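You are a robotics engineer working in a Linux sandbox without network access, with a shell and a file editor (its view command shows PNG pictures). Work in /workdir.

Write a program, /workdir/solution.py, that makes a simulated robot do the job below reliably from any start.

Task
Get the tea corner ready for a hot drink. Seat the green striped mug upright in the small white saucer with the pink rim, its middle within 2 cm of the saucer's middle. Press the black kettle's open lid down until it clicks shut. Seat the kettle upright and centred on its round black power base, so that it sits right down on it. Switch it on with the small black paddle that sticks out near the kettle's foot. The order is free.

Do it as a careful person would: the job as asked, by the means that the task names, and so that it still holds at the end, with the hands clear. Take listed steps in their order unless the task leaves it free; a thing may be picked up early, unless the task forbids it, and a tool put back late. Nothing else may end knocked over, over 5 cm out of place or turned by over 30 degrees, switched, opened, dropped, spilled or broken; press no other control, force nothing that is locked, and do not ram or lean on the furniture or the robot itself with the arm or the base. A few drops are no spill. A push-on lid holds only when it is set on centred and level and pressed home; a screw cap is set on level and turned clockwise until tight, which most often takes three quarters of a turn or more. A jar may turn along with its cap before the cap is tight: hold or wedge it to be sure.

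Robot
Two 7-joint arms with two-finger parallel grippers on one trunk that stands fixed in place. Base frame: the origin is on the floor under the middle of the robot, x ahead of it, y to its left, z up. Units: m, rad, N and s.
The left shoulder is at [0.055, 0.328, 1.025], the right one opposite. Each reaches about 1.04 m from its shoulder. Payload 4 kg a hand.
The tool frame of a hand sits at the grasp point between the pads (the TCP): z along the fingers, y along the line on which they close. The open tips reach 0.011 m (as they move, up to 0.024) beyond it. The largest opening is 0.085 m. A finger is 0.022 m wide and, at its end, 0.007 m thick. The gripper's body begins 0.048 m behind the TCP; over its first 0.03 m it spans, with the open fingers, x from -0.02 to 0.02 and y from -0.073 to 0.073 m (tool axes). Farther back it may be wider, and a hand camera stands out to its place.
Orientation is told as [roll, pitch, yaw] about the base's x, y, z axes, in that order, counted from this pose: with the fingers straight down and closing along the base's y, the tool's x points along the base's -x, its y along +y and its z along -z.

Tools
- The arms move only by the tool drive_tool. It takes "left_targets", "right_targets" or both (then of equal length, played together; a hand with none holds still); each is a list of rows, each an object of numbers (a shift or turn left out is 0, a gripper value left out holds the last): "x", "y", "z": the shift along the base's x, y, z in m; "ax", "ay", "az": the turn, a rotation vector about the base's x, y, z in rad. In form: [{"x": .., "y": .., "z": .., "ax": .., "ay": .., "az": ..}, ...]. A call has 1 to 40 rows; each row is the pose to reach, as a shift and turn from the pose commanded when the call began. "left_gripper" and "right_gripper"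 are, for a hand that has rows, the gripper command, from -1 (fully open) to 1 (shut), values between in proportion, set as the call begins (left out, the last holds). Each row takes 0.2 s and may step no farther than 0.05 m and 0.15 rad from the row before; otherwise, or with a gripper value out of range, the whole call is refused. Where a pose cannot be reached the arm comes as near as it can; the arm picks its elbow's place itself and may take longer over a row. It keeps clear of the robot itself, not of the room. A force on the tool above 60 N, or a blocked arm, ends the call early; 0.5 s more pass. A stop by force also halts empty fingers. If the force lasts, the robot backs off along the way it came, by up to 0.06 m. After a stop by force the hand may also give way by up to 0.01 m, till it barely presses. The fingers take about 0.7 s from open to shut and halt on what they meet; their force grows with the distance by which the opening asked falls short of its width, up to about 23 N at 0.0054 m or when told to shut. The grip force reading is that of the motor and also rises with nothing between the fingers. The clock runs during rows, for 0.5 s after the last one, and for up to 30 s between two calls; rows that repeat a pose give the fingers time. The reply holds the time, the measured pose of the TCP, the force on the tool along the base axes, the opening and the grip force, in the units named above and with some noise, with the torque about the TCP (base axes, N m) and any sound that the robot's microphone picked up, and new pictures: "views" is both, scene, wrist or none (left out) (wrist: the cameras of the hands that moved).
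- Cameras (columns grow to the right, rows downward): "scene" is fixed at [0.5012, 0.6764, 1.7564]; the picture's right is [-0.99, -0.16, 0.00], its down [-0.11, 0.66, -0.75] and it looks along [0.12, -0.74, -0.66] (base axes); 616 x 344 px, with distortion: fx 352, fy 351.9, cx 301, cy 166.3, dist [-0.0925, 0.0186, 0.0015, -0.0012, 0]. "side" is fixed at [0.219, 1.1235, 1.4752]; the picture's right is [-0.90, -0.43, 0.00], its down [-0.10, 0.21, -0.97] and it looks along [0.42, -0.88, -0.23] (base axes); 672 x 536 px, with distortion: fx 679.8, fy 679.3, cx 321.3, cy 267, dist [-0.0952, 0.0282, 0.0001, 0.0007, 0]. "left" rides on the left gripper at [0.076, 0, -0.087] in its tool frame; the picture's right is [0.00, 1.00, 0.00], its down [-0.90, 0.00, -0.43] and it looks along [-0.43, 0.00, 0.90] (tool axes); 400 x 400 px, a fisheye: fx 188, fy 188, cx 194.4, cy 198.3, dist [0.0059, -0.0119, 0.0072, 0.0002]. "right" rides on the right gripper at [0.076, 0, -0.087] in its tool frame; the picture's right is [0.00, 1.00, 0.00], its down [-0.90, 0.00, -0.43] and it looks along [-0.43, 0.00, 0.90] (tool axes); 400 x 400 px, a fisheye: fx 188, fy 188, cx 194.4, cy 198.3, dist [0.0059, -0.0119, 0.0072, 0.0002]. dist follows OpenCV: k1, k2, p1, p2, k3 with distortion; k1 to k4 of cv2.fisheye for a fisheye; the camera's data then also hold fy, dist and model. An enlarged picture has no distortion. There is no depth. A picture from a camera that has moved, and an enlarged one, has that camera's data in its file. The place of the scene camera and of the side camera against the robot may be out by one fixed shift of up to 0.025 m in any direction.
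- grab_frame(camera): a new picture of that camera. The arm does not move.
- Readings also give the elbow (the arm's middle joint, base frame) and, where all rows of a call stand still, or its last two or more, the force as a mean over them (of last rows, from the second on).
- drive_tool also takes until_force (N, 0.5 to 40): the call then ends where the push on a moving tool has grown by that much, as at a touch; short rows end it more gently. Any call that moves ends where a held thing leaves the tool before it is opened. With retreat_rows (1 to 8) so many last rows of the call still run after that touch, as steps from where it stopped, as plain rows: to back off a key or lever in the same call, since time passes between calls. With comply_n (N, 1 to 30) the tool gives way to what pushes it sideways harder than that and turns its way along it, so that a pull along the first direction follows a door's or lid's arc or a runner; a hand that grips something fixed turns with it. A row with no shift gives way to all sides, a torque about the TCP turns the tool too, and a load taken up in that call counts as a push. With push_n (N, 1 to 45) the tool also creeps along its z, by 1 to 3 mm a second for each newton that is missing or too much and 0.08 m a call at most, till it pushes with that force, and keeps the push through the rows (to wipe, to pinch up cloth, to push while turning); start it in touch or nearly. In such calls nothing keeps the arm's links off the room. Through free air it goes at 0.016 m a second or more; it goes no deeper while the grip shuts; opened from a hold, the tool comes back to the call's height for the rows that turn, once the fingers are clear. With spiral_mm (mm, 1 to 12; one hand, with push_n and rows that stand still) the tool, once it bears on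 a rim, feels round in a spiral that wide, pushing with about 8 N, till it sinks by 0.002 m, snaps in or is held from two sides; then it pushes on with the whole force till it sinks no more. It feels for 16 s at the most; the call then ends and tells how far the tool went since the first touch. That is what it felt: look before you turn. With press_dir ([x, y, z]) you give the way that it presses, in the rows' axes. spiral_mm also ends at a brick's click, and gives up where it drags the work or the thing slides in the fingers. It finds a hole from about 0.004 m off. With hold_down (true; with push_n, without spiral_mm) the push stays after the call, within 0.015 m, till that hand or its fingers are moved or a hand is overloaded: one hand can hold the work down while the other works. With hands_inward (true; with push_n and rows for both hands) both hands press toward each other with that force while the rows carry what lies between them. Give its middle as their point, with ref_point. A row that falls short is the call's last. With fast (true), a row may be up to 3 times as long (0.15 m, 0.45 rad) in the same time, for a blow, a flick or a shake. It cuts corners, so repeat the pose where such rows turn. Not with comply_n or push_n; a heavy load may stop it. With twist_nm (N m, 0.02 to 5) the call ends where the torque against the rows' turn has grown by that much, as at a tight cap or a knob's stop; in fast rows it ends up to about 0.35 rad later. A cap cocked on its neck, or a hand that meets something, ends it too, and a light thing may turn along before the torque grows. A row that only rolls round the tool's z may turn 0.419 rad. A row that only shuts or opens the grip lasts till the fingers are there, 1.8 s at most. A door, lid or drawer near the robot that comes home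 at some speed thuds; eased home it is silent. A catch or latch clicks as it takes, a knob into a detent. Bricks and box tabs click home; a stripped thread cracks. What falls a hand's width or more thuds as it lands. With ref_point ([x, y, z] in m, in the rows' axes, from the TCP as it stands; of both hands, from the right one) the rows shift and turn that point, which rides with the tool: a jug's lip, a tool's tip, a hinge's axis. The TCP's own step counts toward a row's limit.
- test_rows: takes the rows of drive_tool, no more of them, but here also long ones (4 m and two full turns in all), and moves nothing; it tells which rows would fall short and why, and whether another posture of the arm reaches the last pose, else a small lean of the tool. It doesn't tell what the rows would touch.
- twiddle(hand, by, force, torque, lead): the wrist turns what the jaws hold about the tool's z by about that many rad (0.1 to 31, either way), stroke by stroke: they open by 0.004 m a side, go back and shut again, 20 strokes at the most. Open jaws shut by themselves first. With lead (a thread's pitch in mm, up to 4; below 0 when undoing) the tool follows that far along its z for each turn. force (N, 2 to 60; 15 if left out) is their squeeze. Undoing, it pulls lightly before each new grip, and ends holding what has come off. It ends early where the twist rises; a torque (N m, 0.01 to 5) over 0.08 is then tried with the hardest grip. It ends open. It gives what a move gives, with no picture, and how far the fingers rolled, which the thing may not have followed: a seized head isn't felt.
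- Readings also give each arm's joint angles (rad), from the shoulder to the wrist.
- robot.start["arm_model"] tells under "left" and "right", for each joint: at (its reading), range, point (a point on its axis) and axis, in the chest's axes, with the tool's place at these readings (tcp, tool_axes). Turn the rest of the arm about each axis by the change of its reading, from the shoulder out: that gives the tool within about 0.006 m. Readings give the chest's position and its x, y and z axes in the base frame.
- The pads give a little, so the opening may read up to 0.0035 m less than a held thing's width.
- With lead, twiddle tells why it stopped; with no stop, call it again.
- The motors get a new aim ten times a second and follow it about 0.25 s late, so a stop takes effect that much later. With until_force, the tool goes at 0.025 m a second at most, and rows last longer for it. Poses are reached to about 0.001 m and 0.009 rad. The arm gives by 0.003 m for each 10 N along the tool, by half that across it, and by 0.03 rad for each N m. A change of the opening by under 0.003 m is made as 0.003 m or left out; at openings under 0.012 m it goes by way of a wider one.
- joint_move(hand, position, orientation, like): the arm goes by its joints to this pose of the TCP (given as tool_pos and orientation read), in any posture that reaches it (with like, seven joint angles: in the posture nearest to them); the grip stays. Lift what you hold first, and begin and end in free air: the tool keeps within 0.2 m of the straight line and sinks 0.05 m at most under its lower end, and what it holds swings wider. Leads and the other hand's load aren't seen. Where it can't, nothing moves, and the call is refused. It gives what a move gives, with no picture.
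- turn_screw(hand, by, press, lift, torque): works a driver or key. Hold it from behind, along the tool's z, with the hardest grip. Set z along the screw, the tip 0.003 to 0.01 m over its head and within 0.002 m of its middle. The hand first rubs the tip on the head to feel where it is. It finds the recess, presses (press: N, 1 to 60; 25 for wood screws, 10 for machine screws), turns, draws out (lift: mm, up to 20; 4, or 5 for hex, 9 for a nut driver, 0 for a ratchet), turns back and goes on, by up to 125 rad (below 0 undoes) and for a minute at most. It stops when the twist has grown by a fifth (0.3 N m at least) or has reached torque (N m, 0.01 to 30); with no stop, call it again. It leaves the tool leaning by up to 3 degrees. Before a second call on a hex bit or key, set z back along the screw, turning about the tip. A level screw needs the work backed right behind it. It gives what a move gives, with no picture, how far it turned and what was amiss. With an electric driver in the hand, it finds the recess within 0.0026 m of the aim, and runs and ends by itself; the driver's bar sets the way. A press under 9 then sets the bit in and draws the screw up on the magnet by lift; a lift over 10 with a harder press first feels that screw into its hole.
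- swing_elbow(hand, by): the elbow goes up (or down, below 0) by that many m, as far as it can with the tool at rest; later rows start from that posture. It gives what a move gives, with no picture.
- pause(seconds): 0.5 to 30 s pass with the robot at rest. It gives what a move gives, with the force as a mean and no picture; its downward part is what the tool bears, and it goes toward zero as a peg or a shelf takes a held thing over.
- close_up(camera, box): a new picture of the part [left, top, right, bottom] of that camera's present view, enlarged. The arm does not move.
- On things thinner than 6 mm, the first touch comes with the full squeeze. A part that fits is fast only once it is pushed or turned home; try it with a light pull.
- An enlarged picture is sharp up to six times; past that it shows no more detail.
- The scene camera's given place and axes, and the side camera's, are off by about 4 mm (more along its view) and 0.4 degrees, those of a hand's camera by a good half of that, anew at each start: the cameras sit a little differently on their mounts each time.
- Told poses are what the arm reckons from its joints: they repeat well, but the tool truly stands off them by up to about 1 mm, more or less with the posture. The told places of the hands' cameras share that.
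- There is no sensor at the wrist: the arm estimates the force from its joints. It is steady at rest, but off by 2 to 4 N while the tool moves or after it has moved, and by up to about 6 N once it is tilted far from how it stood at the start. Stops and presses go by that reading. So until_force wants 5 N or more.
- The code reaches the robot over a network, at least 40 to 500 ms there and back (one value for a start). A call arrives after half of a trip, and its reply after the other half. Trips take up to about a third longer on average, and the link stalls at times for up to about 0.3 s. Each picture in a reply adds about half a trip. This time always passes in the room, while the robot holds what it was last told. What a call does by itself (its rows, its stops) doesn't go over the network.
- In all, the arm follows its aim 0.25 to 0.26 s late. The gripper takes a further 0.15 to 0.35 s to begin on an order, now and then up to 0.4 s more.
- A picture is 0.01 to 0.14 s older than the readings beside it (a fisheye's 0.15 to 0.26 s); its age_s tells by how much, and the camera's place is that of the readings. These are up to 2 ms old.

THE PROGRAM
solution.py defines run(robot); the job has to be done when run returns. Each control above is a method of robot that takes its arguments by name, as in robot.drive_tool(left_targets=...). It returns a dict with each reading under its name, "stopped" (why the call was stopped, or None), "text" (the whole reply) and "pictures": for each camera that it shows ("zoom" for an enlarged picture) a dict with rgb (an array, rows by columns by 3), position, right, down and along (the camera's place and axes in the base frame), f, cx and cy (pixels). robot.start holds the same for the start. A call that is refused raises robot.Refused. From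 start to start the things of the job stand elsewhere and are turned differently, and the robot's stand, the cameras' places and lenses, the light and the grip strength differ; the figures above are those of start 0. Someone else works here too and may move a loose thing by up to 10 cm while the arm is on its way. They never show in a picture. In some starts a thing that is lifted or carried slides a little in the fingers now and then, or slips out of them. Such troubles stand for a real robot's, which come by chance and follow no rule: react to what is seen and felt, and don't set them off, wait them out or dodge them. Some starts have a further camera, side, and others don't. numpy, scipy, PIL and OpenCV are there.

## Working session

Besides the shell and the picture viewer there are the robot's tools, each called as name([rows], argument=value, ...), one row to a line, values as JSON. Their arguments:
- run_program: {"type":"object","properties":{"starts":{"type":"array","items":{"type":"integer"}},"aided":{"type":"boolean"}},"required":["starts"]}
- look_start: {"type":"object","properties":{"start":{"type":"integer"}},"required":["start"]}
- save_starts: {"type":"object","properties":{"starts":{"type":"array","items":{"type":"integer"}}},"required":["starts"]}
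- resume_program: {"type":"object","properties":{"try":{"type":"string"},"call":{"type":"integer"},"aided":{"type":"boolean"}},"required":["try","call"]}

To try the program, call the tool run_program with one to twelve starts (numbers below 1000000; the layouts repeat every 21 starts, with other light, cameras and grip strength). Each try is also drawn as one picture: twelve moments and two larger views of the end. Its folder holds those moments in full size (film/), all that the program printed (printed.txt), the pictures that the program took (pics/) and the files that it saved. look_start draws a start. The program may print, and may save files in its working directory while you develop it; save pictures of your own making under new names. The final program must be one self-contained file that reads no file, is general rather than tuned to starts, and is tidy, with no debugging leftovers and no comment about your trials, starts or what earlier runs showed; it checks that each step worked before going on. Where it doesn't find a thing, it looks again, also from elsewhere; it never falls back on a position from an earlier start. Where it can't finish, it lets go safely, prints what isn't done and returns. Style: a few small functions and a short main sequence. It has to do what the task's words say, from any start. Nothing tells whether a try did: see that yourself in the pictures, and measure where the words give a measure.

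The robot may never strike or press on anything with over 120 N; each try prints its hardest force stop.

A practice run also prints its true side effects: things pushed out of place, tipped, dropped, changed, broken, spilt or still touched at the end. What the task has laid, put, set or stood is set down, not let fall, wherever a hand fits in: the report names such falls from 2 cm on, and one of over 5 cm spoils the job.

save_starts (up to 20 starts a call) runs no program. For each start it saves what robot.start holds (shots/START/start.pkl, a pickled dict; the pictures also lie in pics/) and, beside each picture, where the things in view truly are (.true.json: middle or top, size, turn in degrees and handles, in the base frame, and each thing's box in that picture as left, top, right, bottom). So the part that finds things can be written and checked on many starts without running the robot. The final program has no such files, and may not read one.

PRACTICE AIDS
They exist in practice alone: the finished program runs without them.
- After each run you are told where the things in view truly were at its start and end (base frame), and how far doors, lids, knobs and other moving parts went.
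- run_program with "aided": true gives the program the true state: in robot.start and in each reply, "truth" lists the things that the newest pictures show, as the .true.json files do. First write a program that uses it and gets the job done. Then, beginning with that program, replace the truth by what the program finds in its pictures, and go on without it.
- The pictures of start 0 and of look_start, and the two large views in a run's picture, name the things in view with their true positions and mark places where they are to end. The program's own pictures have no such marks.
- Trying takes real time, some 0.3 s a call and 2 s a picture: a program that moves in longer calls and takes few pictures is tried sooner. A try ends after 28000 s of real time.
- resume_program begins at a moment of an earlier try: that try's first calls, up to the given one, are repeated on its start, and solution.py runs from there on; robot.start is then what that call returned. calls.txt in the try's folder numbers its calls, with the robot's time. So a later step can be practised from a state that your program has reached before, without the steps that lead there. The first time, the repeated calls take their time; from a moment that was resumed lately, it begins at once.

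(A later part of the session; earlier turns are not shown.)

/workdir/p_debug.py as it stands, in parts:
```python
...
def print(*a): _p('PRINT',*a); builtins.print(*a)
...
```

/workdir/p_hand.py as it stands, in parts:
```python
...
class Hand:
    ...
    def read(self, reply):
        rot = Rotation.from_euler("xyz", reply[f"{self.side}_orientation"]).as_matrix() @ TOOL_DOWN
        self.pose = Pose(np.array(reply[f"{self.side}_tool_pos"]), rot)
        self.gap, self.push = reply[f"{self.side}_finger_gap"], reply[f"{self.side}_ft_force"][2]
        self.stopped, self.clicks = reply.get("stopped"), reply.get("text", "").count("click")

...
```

```bash
cd /workdir && cat lg.sh sm.sh mk.sh; ls runs/019_start58 runs/019_start58/film; sh lg.sh 019_start58 90 140 | cut -c1-220; sh lg.sh 019_start58 225 290 | cut -c1-220
```

```text
# usage: lg.sh run from to
awk -v a=$2 -v b=$3 '$1>=a && $1<=b' runs/$1/log.txt | sed 's/check_seated\///g; s/the commanded pose.*//; s/the force on the tool changed by as much as was asked/FORCE/' | cut -c1-220
# usage: sm.sh 018
for d in runs/$1*; do echo "== $d"; grep "SEATED\|PRINT\|LEANS\|REFUSED\|out of reach\|thud\|blocked\|left the" $d/log.txt | grep -v "corner is ready" | sed 's/ q \[[^]]*\] / /' | cut -c1-${2:-150}; done
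cd /workdir; cat p_head.py p_vision.py p_hand.py p_job.py > final.py
if [ "$1" = final ]; then cp final.py solution.py; else cat final.py p_debug.py > solution.py; fi
python3 -c "import ast;ast.parse(open('/workdir/solution.py').read())"; wc -l final.py
runs/019_start58:
calls.txt
film
film.png
log.pkl
log.txt
pics
printed.txt
solution.py

runs/019_start58/film:
00_0s.png
01_31s.png
02_44s.png
03_60s.png
04_88s.png
05_109s.png
06_122s.png
07_147s.png
08_179s.png
09_210s.png
10_241s.png
11_271s.png
92 #48 r d seat_kettle [ 0.576 -0.057  1.07 ] F [-3.  1.  4.] gap 0.0619 q [ 1.2  0.9  0.3  1.2 -2.1 -1.6  0.5] 
94 #49 r d grasp [ 0.577 -0.06   1.069] F [ 1. -2.  2.] gap 0.0409 q [ 1.2  0.9  0.3  1.2 -2.1 -1.6  0.5] 
96 #50 r d carry [ 0.578 -0.059  1.11 ] F [  1.   0. -12.] gap 0.0409 q [ 1.2  0.9  0.3  1.2 -2.1 -1.6  0.6] 
96   V held #52 kettle [0.67  0.014 0.99 ] yaw -140 lean 0.9 M0.44 0.71z 0.24 ERR [ 1. -1.  1.] [-1.  1. -1.]
100 #53 r d carry [ 0.619 -0.161  1.111] F [  1.  -1. -13.] gap 0.0409 q [ 1.1  0.7  0.4  1.5 -2.  -1.3  0.5] 
100   V held #55 kettle [ 0.709 -0.084  0.991] yaw -137 lean 1.8 M0.37 0.68z 0.17 ERR [1. 1. 2.] [-0. -0. -1.]
105 #56 r d carry [ 0.696 -0.348  1.109] F [  1.   1. -11.] gap 0.0403 q [ 0.7  0.5  0.5  1.8 -1.5 -0.8  0.3] 
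109 #57 l j travel [0.639 0.036 1.246] F [ 0. -1.  0.] gap 0.0851 q [-0.   0.4 -0.1  1.4 -1.3  1.1  1.7] 
110 #58 l d travel [0.669 0.021 1.165] F [ 0. -1.  1.] gap 0.0851 q [-0.   0.6 -0.2  1.4 -1.3  1.   1.9] 
110   V held #60 kettle [ 0.767 -0.258  0.987] yaw -128 lean 0.3 M0.52 0.72z 0.25 ERR [ 2. -1.  2.] [-1. -1. -1.]
110   V spot near #62 power base [ 0.781 -0.268  0.945] yaw 9 lean 0.0 M0.58 0.67z 0.00z ERR [-1. -0.  0.]
110   V spot wide #64 power base [ 0.906 -0.34   0.945] yaw -167 lean 0.0 M0.21 0.12 0.26 ERR [124. -72.   0.]
110   V spot near #66 power base [ 0.904 -0.332  0.945] yaw -135 lean 0.0 M0.16 0.19z 0.15z ERR [122. -64.   0.]
114 #67 r d carry [ 0.706 -0.356  1.096] F [  1.   0. -11.] gap 0.0403 q [ 0.7  0.6  0.5  1.8 -1.6 -0.8  0.3] 
114   V held #69 kettle [ 0.78  -0.268  0.975] yaw -129 lean 0.5 M0.52 0.74z 0.23 ERR [ 2. -2.  2.] [-2. -0. -0.]
114   V spot near #71 power base [ 0.786 -0.273  0.945] yaw -111 lean 0.0 M0.54 0.71z 0.03z ERR [-1.  1.  0.]
114   V spot wide #73 power base [ 0.906 -0.349  0.945] yaw 102 lean 0.0 M0.22 0.12 0.26 ERR [119. -75.   0.]
114   V spot near #75 power base [ 0.947 -0.354  0.945] yaw -26 lean 0.0 M0.16 0.10z 0.20z ERR [160. -80.   0.]
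119 #76 r d carry [ 0.71  -0.36   1.095] F [  1.   2. -11.] gap 0.0403 q [ 0.7  0.6  0.5  1.7 -1.6 -0.8  0.3] 
119   V held #78 kettle [ 0.783 -0.269  0.974] yaw -128 lean 1.0 M0.52 0.74z 0.25 ERR [ 1. -1.  1.] [-1. -1. -0.]
119   V spot near #80 power base [ 0.786 -0.273  0.945] yaw 83 lean 0.0 M0.61 0.71z 0.03z ERR [-1.  1.  0.]
122 #81 r d carry [ 0.712 -0.36   1.097] F [  1.  -0. -10.] gap 0.0403 q [ 0.7  0.6  0.5  1.7 -1.6 -0.9  0.3] 
122   V held #83 kettle [ 0.785 -0.271  0.975] yaw -129 lean 0.7 M0.52 0.72z 0.26 ERR [1. 2. 2.] [-1. -1.  0.]
122   V spot near #85 power base [ 0.787 -0.275  0.945] yaw -80 lean 0.0 M0.64 0.64z 0.00z ERR [-1. -1.  0.]
125 #86 r d carry [ 0.713 -0.362  1.098] F [  0.   0. -11.] gap 0.0403 q [ 0.7  0.6  0.5  1.7 -1.6 -0.9  0.3] 
125   V held #88 kettle [ 0.787 -0.275  0.974] yaw -130 lean 0.5 M0.52 0.73z 0.26 ERR [1. 1. 2.] [-1. -1.  0.]
125   V spot near #90 power base [ 0.788 -0.275  0.945] yaw -177 lean 0.0 M0.73 0.73z 0.00z ERR [ 0. -0.  0.]
128 #91 r d carry [ 0.713 -0.363  1.098] F [ -0.   0. -11.] gap 0.0403 q [ 0.7  0.6  0.5  1.7 -1.6 -0.9  0.3] 
130 #92 r d seat_kettle [ 0.711 -0.364  1.091] F [-1. -2. -6.] gap 0.0403 q [ 0.7  0.7  0.5  1.7 -1.6 -0.9  0.3] ["stopped in row 8 (right hand): FORCE; 
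134 #93 r d let_go [ 0.712 -0.363  1.09 ] F [1. 1. 2.] gap 0.0651 q [ 0.7  0.7  0.5  1.7 -1.6 -0.9  0.3] 
136 #94 r d let_go [ 0.636 -0.287  1.113] F [1. 0. 2.] gap 0.0648 q [ 0.9  0.6  0.5  1.8 -1.7 -1.1  0.3] 
136   V find near #96 kettle [ 0.79  -0.269  0.961] yaw -122 lean 0.0 M0.48 0.51z 0.47 ERR [ 4.  8. -4.] [ 3. -3.  8.]
136   V LEANS #96 kettle [ 0.785 -0.275  0.966] yaw -131 lean 5.0 M0.74 0.85z 0.67 ERR [-1.  1.  1.] [ 0.  2. -1.]
136   V check_seated near #98 power base [ 0.787 -0.274  0.945] yaw 8 lean 0.0 M0.54 0.73z 0.32z ERR [-1.  1.  0.]
136   V check_seated wide #100 power base [ 0.865 -0.378  0.945] yaw 156 lean 0.0 M0.40 -0.03 0.48 ERR [  77. -103.    0.]
136   V check_seated near #102 power base [ 0.86  -0.376  0.945] yaw 112 lean 0.0 M0.42 -0.03z 0.50z ERR [  72. -101.    0.]
136   SEATED kettle off 3.4 lean 5.0 TRUE off 2.5 z 20.5 lean 3.9
228 #166 l d clear_hands [0.747 0.267 1.181] F [ 1. -2. -1.] gap 0.0851 q [-0.3  0.6 -0.4  0.9 -0.2  1.1  0.7] 
229 #167 l d travel [0.722 0.269 1.245] F [ 0. -1. -2.] gap 0.0851 q [-0.3  0.5 -0.4  0.8 -0.2  1.3  0.6] 
233 #168 l j travel [0.42  0.449 1.266] F [ 1. -1.  2.] gap 0.0851 q [-0.9 -0.1  0.1  1.7 -0.9  1.6  1.6] 
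233 #169 l d travel [0.42  0.45  1.264] F [ 0. -1.  1.] gap 0.0851 q [-0.9 -0.1  0.1  1.7 -1.   1.6  1.6] 
233 STEP switch_on
241 #170 r j travel [ 0.568 -0.245  1.244] F [0. 1. 1.] gap 0.0847 q [ 0.3  0.1 -0.   1.3  0.4  1.2 -0.6] 
242 #171 r d travel [ 0.618 -0.237  1.117] F [ 0. -0.  1.] gap 0.0000 q [ 0.3  0.2 -0.   1.6  0.5  0.9 -0.7] 
242   V approach near #173 kettle [ 0.789 -0.268  0.961] yaw -127 lean 0.0 M0.67 0.40z 0.71 ERR [ 3.  9. -4.] [ 3. -3.  3.]
247 #174 r d approach [ 0.636 -0.25   1.069] F [ 0. -0.  0.] gap 0.0000 q [ 0.3  0.3 -0.   1.7  0.5  0.6 -0.7] 
247   V approach near #176 kettle [ 0.79  -0.269  0.961] yaw -127 lean 0.0 M0.46 0.39z 0.47 ERR [ 4.  8. -4.] [ 3. -3.  3.]
247   V LEANS #176 kettle [ 0.784 -0.275  0.966] yaw -130 lean 5.1 M0.51 0.69z 0.48 ERR [-2.  2.  1.] [-0.  1. -1.]
247   V approach wide #178 kettle [ 0.79  -0.268  0.961] yaw -127 lean 0.0 M0.46 0.43 0.47 ERR [ 4.  8. -4.] [ 3. -3.  3.]
247   V approach near #180 kettle [ 0.79  -0.269  0.961] yaw -127 lean 0.0 M0.46 0.39z 0.47 ERR [ 4.  8. -4.] [ 3. -3.  3.]
247   V LEANS #180 kettle [ 0.791 -0.277  0.963] yaw -131 lean 3.8 M0.47 0.50z 0.47 ERR [ 5. -1. -2.] [-1. -2. -1.]
253 #181 r d switch_on [ 0.674 -0.25   1.034] F [ 1. -0.  1.] gap 0.0000 q [ 0.3  0.4  0.   1.6  0.5  0.7 -0.8] 
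254 #182 r d press [ 0.674 -0.251  1.028] F [2. 0. 2.] gap 0.0000 q [ 0.3  0.4  0.   1.6  0.5  0.6 -0.8] 
255 #183 r d press [ 0.675 -0.25   1.023] F [1. 1. 2.] gap 0.0000 q [ 0.3  0.4  0.   1.6  0.5  0.6 -0.8] 
256 #184 r d press [ 0.675 -0.25   1.019] F [-2. -0.  6.] gap 0.0000 q [ 0.3  0.4  0.1  1.6  0.5  0.6 -0.8] 
257 #185 r d press [ 0.674 -0.25   1.01 ] F [ 1. -1.  2.] gap 0.0000 q [ 0.3  0.4  0.1  1.6  0.5  0.6 -0.8] ['heard: click']
259 #186 r d press [ 0.675 -0.25   1.044] F [0. 1. 0.] gap 0.0000 q [ 0.3  0.4  0.   1.6  0.5  0.7 -0.7] 
261 #187 r d clear_hands [ 0.617 -0.235  1.125] F [1. 0. 2.] gap 0.0000 q [ 0.4  0.2 -0.   1.5  0.5  0.9 -0.7] 
263 #188 r d travel [ 0.569 -0.242  1.245] F [-0.  1.  0.] gap 0.0000 q [ 0.4  0.1 -0.   1.3  0.4  1.2 -0.6] 
270 #189 r j travel [ 0.42  -0.45   1.265] F [ 1. -0.  2.] gap 0.0000 q [-0.8 -0.1  0.2  1.7 -0.9  1.6  1.6] 
271 #190 r d travel [ 0.42  -0.45   1.265] F [ 1. -0.  1.] gap 0.0851 q [-0.8 -0.1  0.2  1.7 -0.9  1.6  1.6] 
271 PRINT The tea corner is ready.
```

View /workdir/runs/019_start58/film.png

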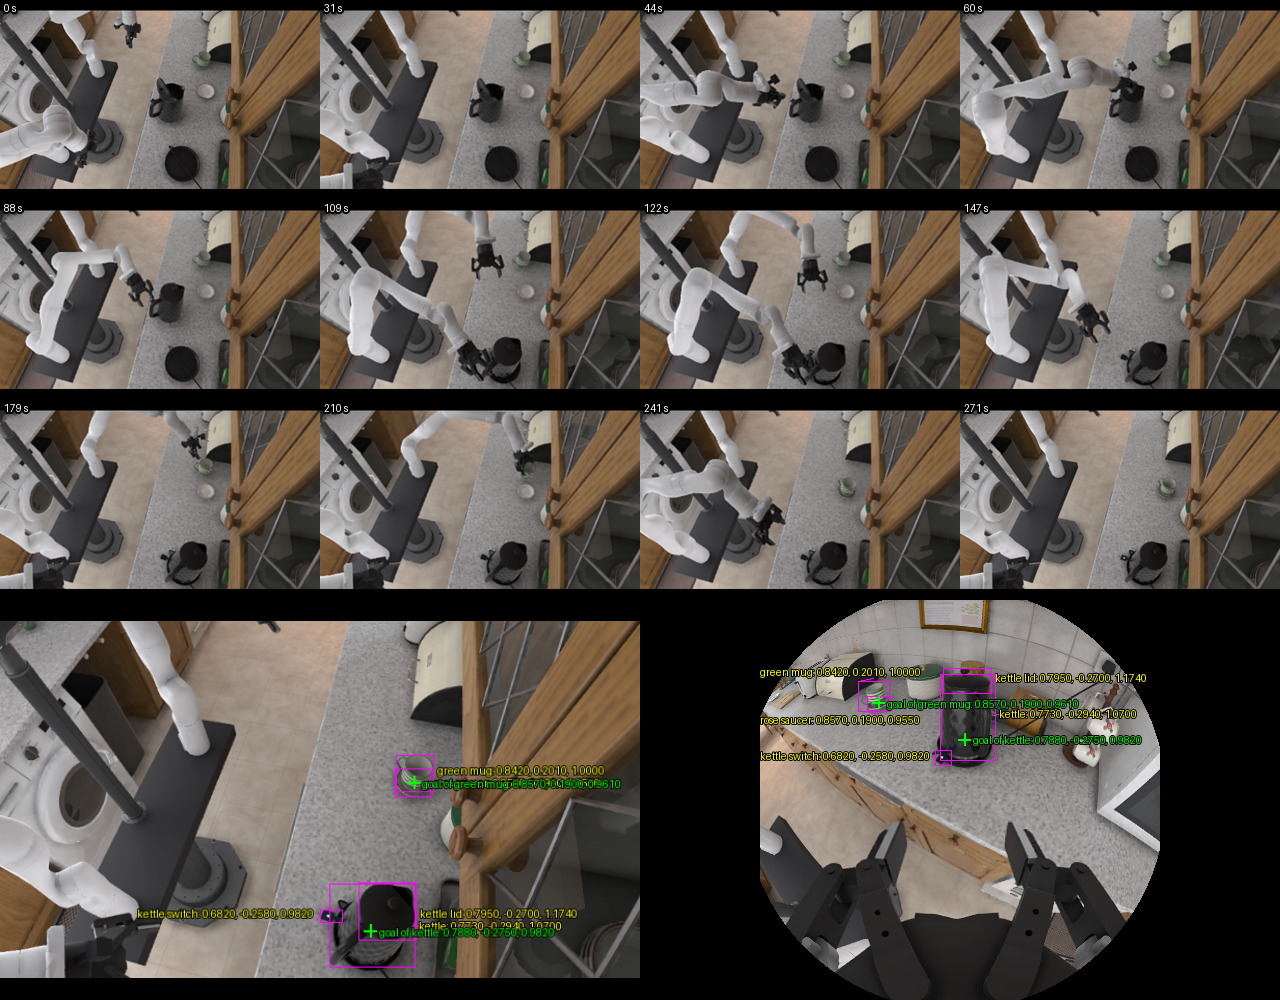

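```bash
cd /workdir && ls runs/019_start58/pics | head -100 | tr '\n' ' '; cat tab.txt | head -60; ls shots/16 shots/16/* | head -40
```

```text
000_left.json 000_left.png 000_right.json 000_right.png 000_scene.json 000_scene.png 000_side.json 000_side.png 009_left.json 009_left.png 010_right.json 010_right.png 011_zoom.json 011_zoom.png 013_zoom.json 013_zoom.png 017_zoom.json 017_zoom.png 018_right.json 018_right.png 019_left.json 019_left.png 020_right.json 020_right.png 021_zoom.json 021_zoom.png 022_right.json 022_right.png 025_zoom.json 025_zoom.png 026_right.json 026_right.png 027_left.json 027_left.png 028_right.json 028_right.png 029_zoom.json 029_zoom.png 030_right.json 030_right.png 044_zoom.json 044_zoom.png 045_zoom.json 045_zoom.png 046_left.json 046_left.png 047_right.json 047_right.png 048_zoom.json 048_zoom.png 049_zoom.json 049_zoom.png 053_zoom.json 053_zoom.png 054_right.json 054_right.png 056_zoom.json 056_zoom.png 057_right.json 057_right.png 063_zoom.json 063_zoom.png 064_right.json 064_right.png 067_zoom.json 067_zoom.png 068_right.json 068_right.png 073_zoom.json 073_zoom.png 074_right.json 074_right.png 075_zoom.json 075_zoom.png 076_zoom.json 076_zoom.png 077_left.json 077_left.png 078_right.json 078_right.png 079_zoom.json 079_zoom.png 080_zoom.json 080_zoom.png 082_zoom.json 082_zoom.png 083_right.json 083_right.png 085_zoom.json 085_zoom.png 086_zoom.json 086_zoom.png 087_left.json 087_left.png 088_right.json 088_right.png 089_zoom.json 089_zoom.png 090_zoom.json 090_zoom.png --- 0 ['scene', 'right', 'left', 'side'] [0.5012 0.6764 1.7564] [ 0.1186 -0.7374 -0.6649] 352.0 (344, 616, 3) [0.3739, 0.3354, 1.1296] [0.3732, -0.3358, 1.1289] [-0.0001, -0.0, 1.0246]
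    green mug {'centre': [0.757, 0.305, 0.993], 'size': [0.117, 0.076, 0.095], 'yaw': 180.0, 'foot_top_z': [0.945, 1.04], 'handles': [[0.71, 0.305, 1.002]]}
    kettle {'centre': [0.657, -0.063, 1.047], 'size': [0.205, 0.148, 0.205], 'yaw': 170.0, 'foot_top_z': [0.945, 1.15], 'handles': [[0.571, -0.048, 1.064]]}
    kettle base {'centre': [0.682, -0.449, 0.956], 'size': [0.172, 0.172, 0.023], 'yaw': 173.0, 'foot_top_z': [0.945, 0.968]}
    kettle base_top {'top': [0.682, -0.449, 0.962], 'size': [0.02, 0.02], 'yaw': 103.0}
    kettle lid {'centre': [0.634, -0.06, 1.209], 'handles': [[0.614, -0.056, 1.228]], 'axis': [-0.17, -0.99, 0.0], 'pivot': [0.627, -0.058, 1.154], 'now': 81.9, 'shut_open': [0.0, 82.0]}
    kettle switch {'centre': [0.648, 0.033, 0.967], 'handles': [[0.646, 0.038, 0.971]], 'axis': [-0.94, -0.34, 0.0], 'pivot': [0.662, -0.004, 0.967], 'now': -0.0, 'shut_open': [0.0, 14.0]}
    rose saucer {'centre': [0.761, 0.11, 0.955], 'size': [0.106, 0.101, 0.02], 'yaw': 78.0, 'foot_top_z': [0.945, 0.965]}
--- 1 ['scene', 'right', 'left', 'side'] [0.3114 0.9149 2.024 ] [ 0.1843 -0.673  -0.7164] 438.1 (344, 616, 3) [0.3738, 0.3356, 1.1295] [0.3735, -0.3353, 1.1292] [0.0002, -0.0002, 1.025]
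    green mug {'centre': [0.612, 0.385, 0.993], 'size': [0.117, 0.076, 0.095], 'yaw': 180.0, 'foot_top_z': [0.945, 1.04], 'handles': [[0.565, 0.385, 1.002]]}
    kettle {'centre': [0.6, 0.035, 1.047], 'size': [0.205, 0.148, 0.205], 'yaw': 176.0, 'foot_top_z': [0.945, 1.15], 'handles': [[0.513, 0.041, 1.064]]}
    kettle base {'centre': [0.76, -0.209, 0.956], 'size': [0.172, 0.172, 0.023], 'yaw': -163.0, 'foot_top_z': [0.945, 0.968]}
    kettle base_top {'top': [0.76, -0.209, 0.962], 'size': [0.02, 0.02], 'yaw': 127.0}
    kettle lid {'centre': [0.578, 0.036, 1.209], 'handles': [[0.557, 0.038, 1.228]], 'axis': [-0.07, -1.0, 0.0], 'pivot': [0.57, 0.037, 1.154], 'now': 81.9, 'shut_open': [0.0, 82.0]}
    kettle switch {'centre': [0.582, 0.13, 0.967], 'handles': [[0.58, 0.134, 0.971]], 'axis': [-0.9, -0.44, 0.0], 'pivot': [0.599, 0.094, 0.967], 'now': -0.0, 'shut_open': [0.0, 14.0]}
    rose saucer {'centre': [0.716, 0.235, 0.955], 'size': [0.106, 0.101, 0.02], 'yaw': -20.0, 'foot_top_z': [0.945, 0.965]}
--- 2 ['scene', 'right', 'left', 'side'] [0.592  0.5856 1.9063] [ 0.0762 -0.5786 -0.812 ] 374.4 (344, 616, 3) [0.3734, 0.3354, 1.1286] [0.3737, -0.3349, 1.1291] [-0.0001, 0.0001, 1.0247]
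    green mug {'centre': [0.641, 0.311, 0.993], 'size': [0.117, 0.076, 0.095], 'yaw': 180.0, 'foot_top_z': [0.945, 1.04], 'handles': [[0.594, 0.311, 1.002]]}
    kettle {'centre': [0.769, -0.021, 1.047], 'size': [0.205, 0.148, 0.205], 'yaw': -175.0, 'foot_top_z': [0.945, 1.15], 'handles': [[0.682, -0.029, 1.064]]}
    kettle base_top {'top': [0.814, -0.31, 0.962], 'size': [0.02, 0.02], 'yaw': -11.0}
    kettle lid {'centre': [0.747, -0.023, 1.209], 'handles': [[0.726, -0.025, 1.228]], 'axis': [0.09, -1.0, 0.0], 'pivot': [0.739, -0.023, 1.154], 'now': 81.9, 'shut_open': [0.0, 82.0]}
    kettle switch {'centre': [0.736, 0.07, 0.967], 'handles': [[0.733, 0.074, 0.971]], 'axis': [-0.82, -0.57, 0.0], 'pivot': [0.759, 0.038, 0.967], 'now': -0.0, 'shut_open': [0.0, 14.0]}
    rose saucer {'centre': [0.853, 0.232, 0.955], 'size': [0.106, 0.101, 0.02], 'yaw': -128.0, 'foot_top_z': [0.945, 0.965]}
--- 3 ['scene', 'right', 'left', 'side'] [ 0.4797 -1.316   2.1034] [ 0.0519  0.7962 -0.6028] 438.1 (344, 616, 3) [0.3739, 0.3353, 1.1296] [0.3739, -0.3359, 1.129] [-0.0, 0.0, 1.0246]
    green mug {'centre': [0.705, 0.32, 0.993], 'size': [0.117, 0.076, 0.095], 'yaw': 180.0, 'foot_top_z': [0.945, 1.04], 'handles': [[0.658, 0.32, 1.002]]}
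    kettle {'centre': [0.651, -0.08, 1.047], 'size': [0.205, 0.148, 0.205], 'yaw': -180.0, 'foot_top_z': [0.945, 1.15], 'handles': [[0.564, -0.08, 1.064]]}
    kettle base {'centre': [0.724, -0.266, 0.956], 'size': [0.172, 0.172, 0.023], 'yaw': -170.0, 'foot_top_z': [0.945, 0.968]}
    kettle base_top {'top': [0.724, -0.266, 0.962], 'size': [0.02, 0.02], 'yaw': 120.0}
    kettle lid {'centre': [0.629, -0.081, 1.209], 'handles': [[0.608, -0.08, 1.228]], 'axis': [0.0, -1.0, 0.0], 'pivot': [0.621, -0.08, 1.154], 'now': 81.9, 'shut_open': [0.0, 82.0]}
    kettle switch {'centre': [0.627, 0.013, 0.967], 'handles': [[0.624, 0.017, 0.971]], 'axis': [-0.87, -0.5, 0.0], 'pivot': [0.646, -0.021, 0.967], 'now': -0.0, 'shut_open': [0.0, 14.0]}
    rose saucer {'centre': [0.802, 0.146, 0.955], 'size': [0.106, 0.101, 0.02], 'yaw': -96.0, 'foot_top_z': [0.945, 0.965]}
--- 4 ['scene', 'right', 'left', 'side'] [ 0.4112 -0.5321  1.8728] [ 0.2085  0.5701 -0.7947] 361.9 (344, 616, 3) [0.3733, 0.3359, 1.1292] [0.3739, -0.3354, 1.1293] [-0.0001, 0.0, 1.0247]
    green mug {'centre': [0.752, 0.363, 0.993], 'size': [0.117, 0.076, 0.095], 'yaw': 180.0, 'foot_top_z': [0.945, 1.04], 'handles': [[0.705, 0.363, 1.002]]}
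    kettle {'centre': [0.667, -0.103, 1.047], 'size': [0.205, 0.148, 0.205], 'yaw': -166.0, 'foot_top_z': [0.945, 1.15], 'handles': [[0.583, -0.125, 1.064]]}
    kettle base {'centre': [0.746, -0.345, 0.956], 'size': [0.172, 0.172, 0.023], 'yaw': -24.0, 'foot_top_z': [0.945, 0.968]}
    kettle base_top {'top': [0.746, -0.345, 0.962], 'size': [0.02, 0.02], 'yaw': -94.0}
    kettle lid {'centre': [0.645, -0.109, 1.209], 'handles': [[0.625, -0.114, 1.228]], 'axis': [0.25, -0.97, 0.0], 'pivot': [0.638, -0.111, 1.154], 'now': 81.9, 'shut_open': [0.0, 82.0]}
    kettle switch {'centre': [0.62, -0.019, 0.967], 'handles': [[0.617, -0.015, 0.971]], 'axis': [-0.72, -0.7, 0.0], 'pivot': [0.647, -0.047, 0.967], 'now': -0.0, 'shut_open': [0.0, 14.0]}
    rose saucer {'centre': [0.858, 0.086, 0.955], 'size': [0.106, 0.101, 0.02], 'yaw': -102.0, 'foot_top_z': [0.945, 0.965]}
--- 5 ['scene', 'right', 'left', 'side'] [0.5408 0.5413 1.855 ] [-0.0347 -0.6063 -0.7945] 367.8 (344, 616, 3) [0.3734, 0.3353, 1.1292] [0.3738, -0.3353, 1.1293] [-0.0, 0.0002, 1.0247]
    green mug {'centre': [0.684, 0.24, 0.993], 'size': [0.117, 0.076, 0.095], 'yaw': 180.0, 'foot_top_z': [0.945, 1.04], 'handles': [[0.637, 0.24, 1.002]]}
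    kettle {'centre': [0.574, -0.018, 1.047], 'size': [0.205, 0.148, 0.205], 'yaw': -120.0, 'foot_top_z': [0.945, 1.15], 'handles': [[0.531, -0.094, 1.064]]}
    kettle base {'centre': [0.643, -0.28, 0.956], 'size': [0.172, 0.172, 0.023], 'yaw': -41.0, 'foot_top_z': [0.945, 0.968]}
    kettle base_top {'top': [0.643, -0.28, 0.962], 'size': [0.02, 0.02], 'yaw': -111.0}
    kettle lid {'centre': [0.563, -0.038, 1.209], 'handles': [[0.552, -0.056, 1.228]], 'axis': [0.87, -0.5, 0.0], 'pivot': [0.559, -0.044, 1.154], 'now': 81.9, 'shut_open': [0.0, 82.0]}
    kettle switch {'centre': [0.481, 0.007, 0.967], 'handles': [[0.476, 0.007, 0.971]], 'axis': [0.0, -1.0, 0.0], 'pivot': [0.52, 0.007, 0.967], 'now': -0.0, 'shut_open': [0.0, 14.0]}
    rose saucer {'centre': [0.808, -0.042, 0.955], 'size': [0.106, 0.101, 0.02], 'yaw': 62.0, 'foot_top_z': [0.945, 0.965]}
--- 6 ['scene', 'right', 'left', 'side'] [ 0.1804 -1.3755  2.0281] [ 0.2123  0.8088 -0.5485] 438.1 (344, 616, 3) [0.3739, 0.3354, 1.1296] [0.3737, -0.3352, 1.1291] [-0.0001, -0.0, 1.0247]
    green mug {'centre': [0.626, 0.3, 0.993], 'size': [0.117, 0.076, 0.095], 'yaw': 180.0, 'foot_top_z': [0.945, 1.04], 'handles': [[0.579, 0.3, 1.002]]}
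    kettle {'centre': [0.601, -0.13, 1.047], 'size': [0.205, 0.148, 0.205], 'yaw': -180.0, 'foot_top_z': [0.945, 1.15], 'handles': [[0.514, -0.13, 1.064]]}
    kettle base {'centre': [0.674, -0.331, 0.956], 'size': [0.172, 0.172, 0.023], 'yaw': -175.0, 'foot_top_z': [0.945, 0.968]}
    kettle base_top {'top': [0.674, -0.331, 0.962], 'size': [0.02, 0.02], 'yaw': 115.0}
    kettle lid {'centre': [0.579, -0.131, 1.209], 'handles': [[0.558, -0.13, 1.228]], 'axis': [0.0, -1.0, 0.0], 'pivot': [0.571, -0.13, 1.154], 'now': 81.9, 'shut_open': [0.0, 82.0]}
    kettle switch {'centre': [0.577, -0.037, 0.967], 'handles': [[0.574, -0.033, 0.971]], 'axis': [-0.87, -0.5, 0.0], 'pivot': [0.596, -0.071, 0.967], 'now': -0.0, 'shut_open': [0.0, 14.0]}
    rose saucer {'centre': [0.625, 0.013, 0.955], 'size': [0.106, 0.101, 0.02], 'yaw': -176.0, 'foot_top_z': [0.945, 0.965]}
--- 7 ['scene', 'right', 'left', 'side'] [ 0.1786 -0.4329  1.9148] [ 0.4638  0.4015 -0.7898] 438.1 (344, 616, 3) [0.373, 0.3355, 1.1296] [0.3731, -0.3351, 1.1293] [0.0001, 0.0001, 1.0248]
    green mug {'centre': [0.597, 0.369, 0.993], 'size': [0.117, 0.076, 0.095], 'yaw': 180.0, 'foot_top_z': [0.945, 1.04], 'handles': [[0.55, 0.369, 1.002]]}
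    kettle {'centre': [0.644, -0.14, 1.047], 'size': [0.205, 0.148, 0.205], 'yaw': 145.0, 'foot_top_z': [0.945, 1.15], 'handles': [[0.573, -0.09, 1.064]]}
    kettle base {'centre': [0.69, -0.379, 0.956], 'size': [0.172, 0.172, 0.023], 'yaw': 4.0, 'foot_top_z': [0.945, 0.968]}
    kettle base_top {'top': [0.69, -0.379, 0.962], 'size': [0.02, 0.02], 'yaw': -66.0}
shots/16/start.pkl

shots/16:
pics
start.pkl

shots/16/pics:
000_left.json
000_left.png
000_left.true.json
000_right.json
000_right.png
000_right.true.json
000_scene.json
000_scene.png
000_scene.true.json
000_side.json
000_side.png
000_side.true.json
```

```bash
cd /workdir && cat e2.py | head -50; ls runs/019_start58/pics/*.png | sed 's/.*pics\///' | tr '\n' ' '; python3 - <<'E'
from PIL import Image
import glob
d='/workdir/runs/019_start58/pics/'
names=['048_zoom','049_zoom','075_zoom','085_zoom','089_zoom','090_zoom']
fs=sorted(glob.glob(d+'*.png'))
fs=[f for f in fs if 'zoom' in f and 40<int(f.split('/')[-1][:3])<135]
print(len(fs))
W=256
im=Image.new('RGB',(W*7,W*((len(fs)+6)//7)))
from PIL import ImageDraw
for i,f in enumerate(fs):
    a=Image.open(f).convert('RGB').resize((W,W)); ImageDraw.Draw(a).text((3,3),f.split('/')[-1],fill='yellow'); im.paste(a,((i%7)*W,(i//7)*W))
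im.save('/workdir/v/a.png')
E
```

```text
import pickle,glob,sys,time,types,numpy as np,cv2
from dev import proj,bgr,sheet,draw
exec(open('/workdir/p_head.py').read()+open('/workdir/p_vision.py').read())
np.set_printoptions(suppress=True,linewidth=200)
def t_kettle(T):
    k=T['kettle']
    A=[[.029,0,.1025],[.116,0,.119]]; B=[k['centre'],k['handles'][0]]
    if k['tilt']<1:
        R=turn(UP*rad(k['yaw'])); return Pose(np.array(k['centre'])-R@A[0]+.0005*UP,R)
    A=np.array(A+[[.0592,0,.209],[.0339,-.0591,.022]]); B=np.array(B+[T['kettle lid']['pivot'],T['kettle switch']['pivot']])
    R=Rotation.align_vectors(B-B.mean(0),A-A.mean(0))[0].as_matrix()
    return Pose(B.mean(0)-R@A.mean(0),R)
def t_base(T): return Pose(np.r_[T['kettle base_top']['top'][:2],COUNTER],np.eye(3))
def t_mug(T):
    m=T['green mug']; a=rad(m['yaw']); return Pose(np.array(m['centre'])-.0205*level(a)-.048*UP,turn(UP*a))
def t_saucer(T): return Pose(np.r_[T['rose saucer']['centre'][:2],COUNTER],np.eye(3))
TR={'kettle':t_kettle,'power base':t_base,'mug':t_mug,'saucer':t_saucer}
def shape_of(e): return {'kettle':OPEN_KETTLE if e['open'] else KETTLE,'power base':BASE,'mug':MUG,'saucer':SAUCER}[e['name']]
def entries(pat,sel=lambda e:True):
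    for f in sorted(sum((glob.glob(f'/workdir/runs/{p}/log.pkl') for p in pat.split(',')),[])):
        for e in pickle.load(open(f,'rb')):
            e['run']=f.split('/')[-2]
            if 'hands' in e and sel(e): yield e
def views_of(e,true_cover=False):
    cover=None
    if e['cover']:
        sh={'power base':KETTLE,'saucer':MUG}[e['name']]; cover=(sh,TR[sh.name](e['truth']) if true_cover else Pose(*e['cover']))
    sides=('left','right') if len(e['pics'])==2 else ('left',)
    return [View(p,types.SimpleNamespace(pose=Pose(*h[0]),gap=h[1],lens_offset=offset_of(e,sd)),cover) for p,h,sd in zip(e['pics'],e['hands'],sides)]
_OFF={}
def offset_of(e,side):
    if 'offsets' in e: return e['offsets'][side]
    k=(int(e['run'].split('start')[1]),side)
    if k not in _OFF:
        s=pickle.load(open('/workdir/shots/%d/start.pkl'%k[0],'rb'))
        _OFF[k]=lens_offset(s['pictures'][side],Pose(np.array(s[side+'_tool_pos']),Rotation.from_euler('xyz',s[side+'_orientation']).as_matrix()@np.diag([-1.,1,-1])))
    return _OFF[k]
def truth(e): return TR[e['name']](e['truth'])
def overlay(v,shape,pose,size=None,scale=2,im=None,col=(0,255,255),g=.7):
    p=v.picture
    if im is None:
        im=bgr(p,g,scale); m=cv2.resize(np.isnan(v.cues['dark']).astype('uint8'),None,fx=scale,fy=scale,interpolation=0)>0
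        im[m]=im[m]*.7+np.array([70,0,0])
    eyes=((v.eye-pose.pos)@pose.rot)[None]; rows=shape.edges
    if shape.cone: rows=np.r_[cone_edges(eyes,*shape.cone)[0],rows]
    n=np.cross(rows[:,3:6],rows[:,:3]-eyes); n/=np.linalg.norm(n,axis=1,keepdims=True)
    X=(rows[:,:3]+rows[:,9:10]*n)@pose.rot.T+pose.pos
    uv=proj(p,X)*scale+(scale-1)/2
    for u in uv: cv2.circle(im,tuple(np.clip(u*16,-1e6,1e6).astype(int).tolist()),18,col,-1,cv2.LINE_AA,4)
    if size is None: return im
000_left.png 000_right.png 000_scene.png 000_side.png 009_left.png 010_right.png 011_zoom.png 013_zoom.png 017_zoom.png 018_right.png 019_left.png 020_right.png 021_zoom.png 022_right.png 025_zoom.png 026_right.png 027_left.png 028_right.png 029_zoom.png 030_right.png 044_zoom.png 045_zoom.png 046_left.png 047_right.png 048_zoom.png 049_zoom.png 053_zoom.png 054_right.png 056_zoom.png 057_right.png 063_zoom.png 064_right.png 067_zoom.png 068_right.png 073_zoom.png 074_right.png 075_zoom.png 076_zoom.png 077_left.png 078_right.png 079_zoom.png 080_zoom.png 082_zoom.png 083_right.png 085_zoom.png 086_zoom.png 087_left.png 088_right.png 089_zoom.png 090_zoom.png 092_zoom.png 093_right.png 094_zoom.png 095_zoom.png 098_zoom.png 099_right.png 100_zoom.png 101_zoom.png 103_zoom.png 104_right.png 105_zoom.png 106_zoom.png 112_zoom.png 113_right.png 114_zoom.png 116_zoom.png 117_left.png 118_right.png 119_zoom.png 120_zoom.png 130_left.png 131_right.png 132_zoom.png 133_zoom.png 134_left.png 135_right.png 136_zoom.png 138_zoom.png 141_left.png 142_zoom.png 145_left.png 146_zoom.png 147_left.png 148_right.png 149_left.png 150_zoom.png 152_zoom.png 153_zoom.png 158_left.png 159_zoom.png 161_left.png 162_zoom.png 167_left.png 169_zoom.png 170_zoom.png 171_left.png 174_left.png 176_left.png 178_zoom.png 179_zoom.png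 184_left.png 185_zoom.png 186_zoom.png 187_zoom.png 188_left.png 189_right.png 190_zoom.png 191_zoom.png 199_zoom.png 200_right.png 202_zoom.png 203_right.png 204_left.png 205_right.png 206_zoom.png 207_right.png 34
```

View /workdir/v/a.png

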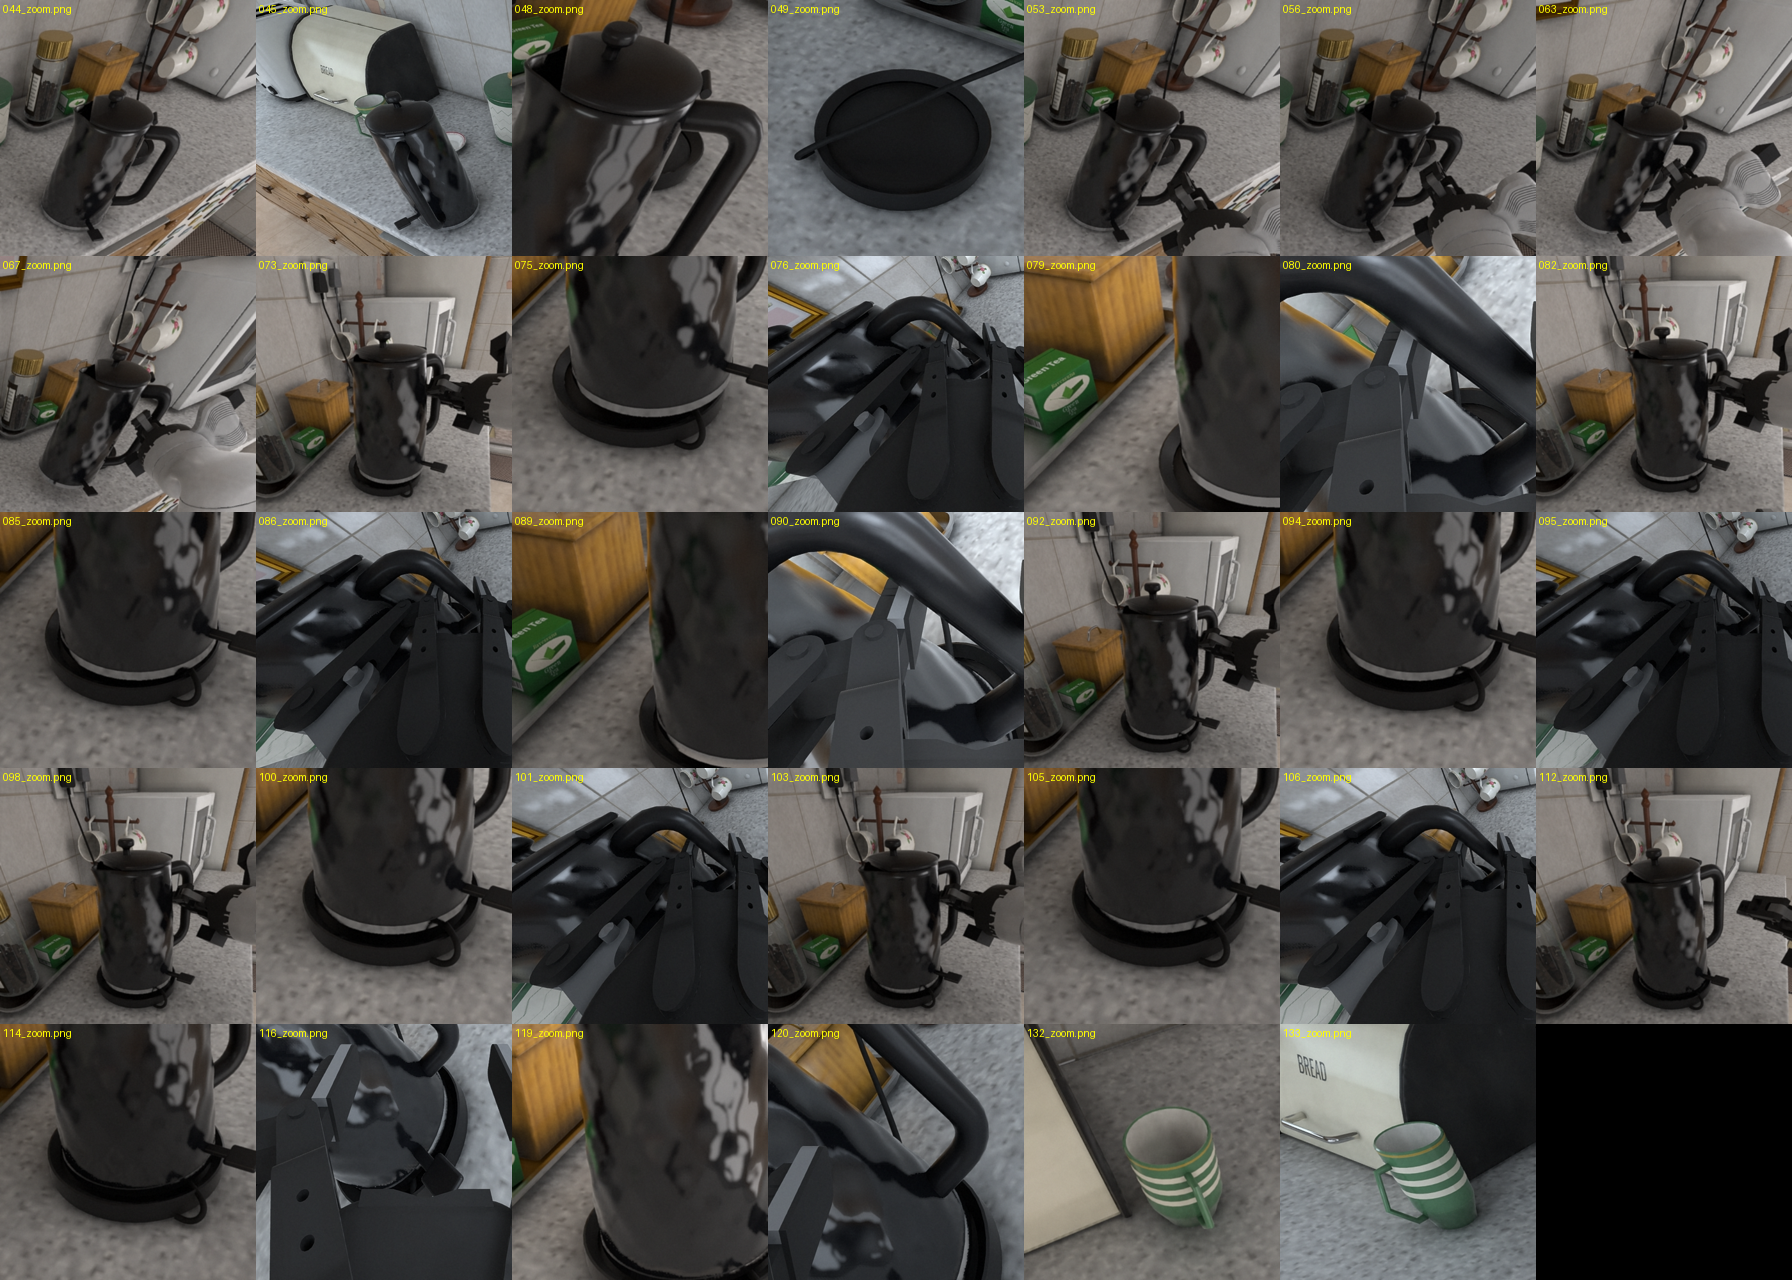

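```bash
cd /workdir && ls -d runs/*start16* runs/*start37* runs/*start58* 2>/dev/null; ls runs; grep -l -i "cord" t*.py old*/* 2>/dev/null; for d in runs/*start16*; do echo == $d; tail -5 $d/printed.txt | cut -c1-200; done
```

```text
runs/007_start16
runs/008_start16
runs/019_start58
003_start0
003_start13
003_start3
004_start0
005_start0
006_start0
007_start13
007_start15
007_start16
007_start2
007_start5
007_start9
008_start1
008_start16
008_start17
008_start18
008_start20
008_start7
009_start17
010_start17
010_start3
011_start17
012_start17
013_start21
013_start38
014_start23
014_start25
014_start26
014_start29
014_start33
014_start40
015_start23
017_start44
017_start47
017_start48
017_start52
017_start53
017_start56
018_start44
018_start46
018_start47
018_start50
018_start52
018_start53
019_start21
019_start26
019_start38
019_start43
019_start45
019_start49
019_start51
019_start54
019_start55
019_start57
019_start58
019_start60
== runs/007_start16
== runs/008_start16
```

```bash
cd /workdir && python3 - <<'E'
from PIL import Image, ImageDraw
import json
d='/workdir/shots/'
im=Image.new('RGB',(1600,1100))
for j,s in enumerate((16,37)):
    for i,n in enumerate(('scene','side')):
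        try: a=Image.open(f'{d}{s}/pics/000_{n}.png').convert('RGB')
        except Exception as e: print(e); continue
        a=a.resize((800,int(800*a.height/a.width)))
        im.paste(a,(i*800,j*550))
im.save('/workdir/v/a.png')
print(open(d+'16/pics/000_scene.true.json').read()[:3000])
E
```

```text
{"time_s": 0.0, "things": [{"name": "green mug", "centre": [0.794, 0.398, 0.993], "size": [0.117, 0.076, 0.095], "yaw": 180.0, "tilt": 0, "foot_top_z": [0.945, 1.04], "handles": [[0.747, 0.398, 1.002]], "box": [183, 270, 237, 319]}, {"name": "rose saucer", "centre": [0.857, 0.19, 0.955], "size": [0.106, 0.101, 0.02], "yaw": 30.0, "tilt": 0, "foot_top_z": [0.945, 0.965], "box": [199, 222, 237, 251]}, {"name": "kettle lid", "centre": [0.624, -0.019, 1.209], "handles": [[0.608, -0.032, 1.228]], "moves": "turns", "axis": [0.65, -0.76, 0.0], "pivot": [0.618, -0.024, 1.154], "now": 81.9, "shut_open": [0.0, 82.0], "box": [297, 110, 322, 148]}, {"name": "kettle", "centre": [0.641, -0.004, 1.047], "size": [0.205, 0.148, 0.205], "yaw": -139.0, "tilt": 0, "foot_top_z": [0.945, 1.15], "handles": [[0.575, -0.061, 1.064]], "box": [272, 141, 330, 221]}, {"name": "kettle base", "top": [0.776, -0.26, 0.962], "size": [0.02, 0.02], "yaw": 12.0}, {"name": "kettle switch", "centre": [0.562, 0.051, 0.967], "handles": [[0.557, 0.052, 0.971]], "moves": "turns", "axis": [-0.33, -0.94, 0.0], "pivot": [0.599, 0.038, 0.967], "now": -0.0, "shut_open": [0.0, 14.0], "box": [316, 206, 333, 216]}, {"name": "kettle base", "centre": [0.776, -0.26, 0.956], "size": [0.172, 0.172, 0.023], "yaw": 82.0, "tilt": 0, "foot_top_z": [0.945, 0.968], "box": [254, 136, 296, 165]}]}
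```

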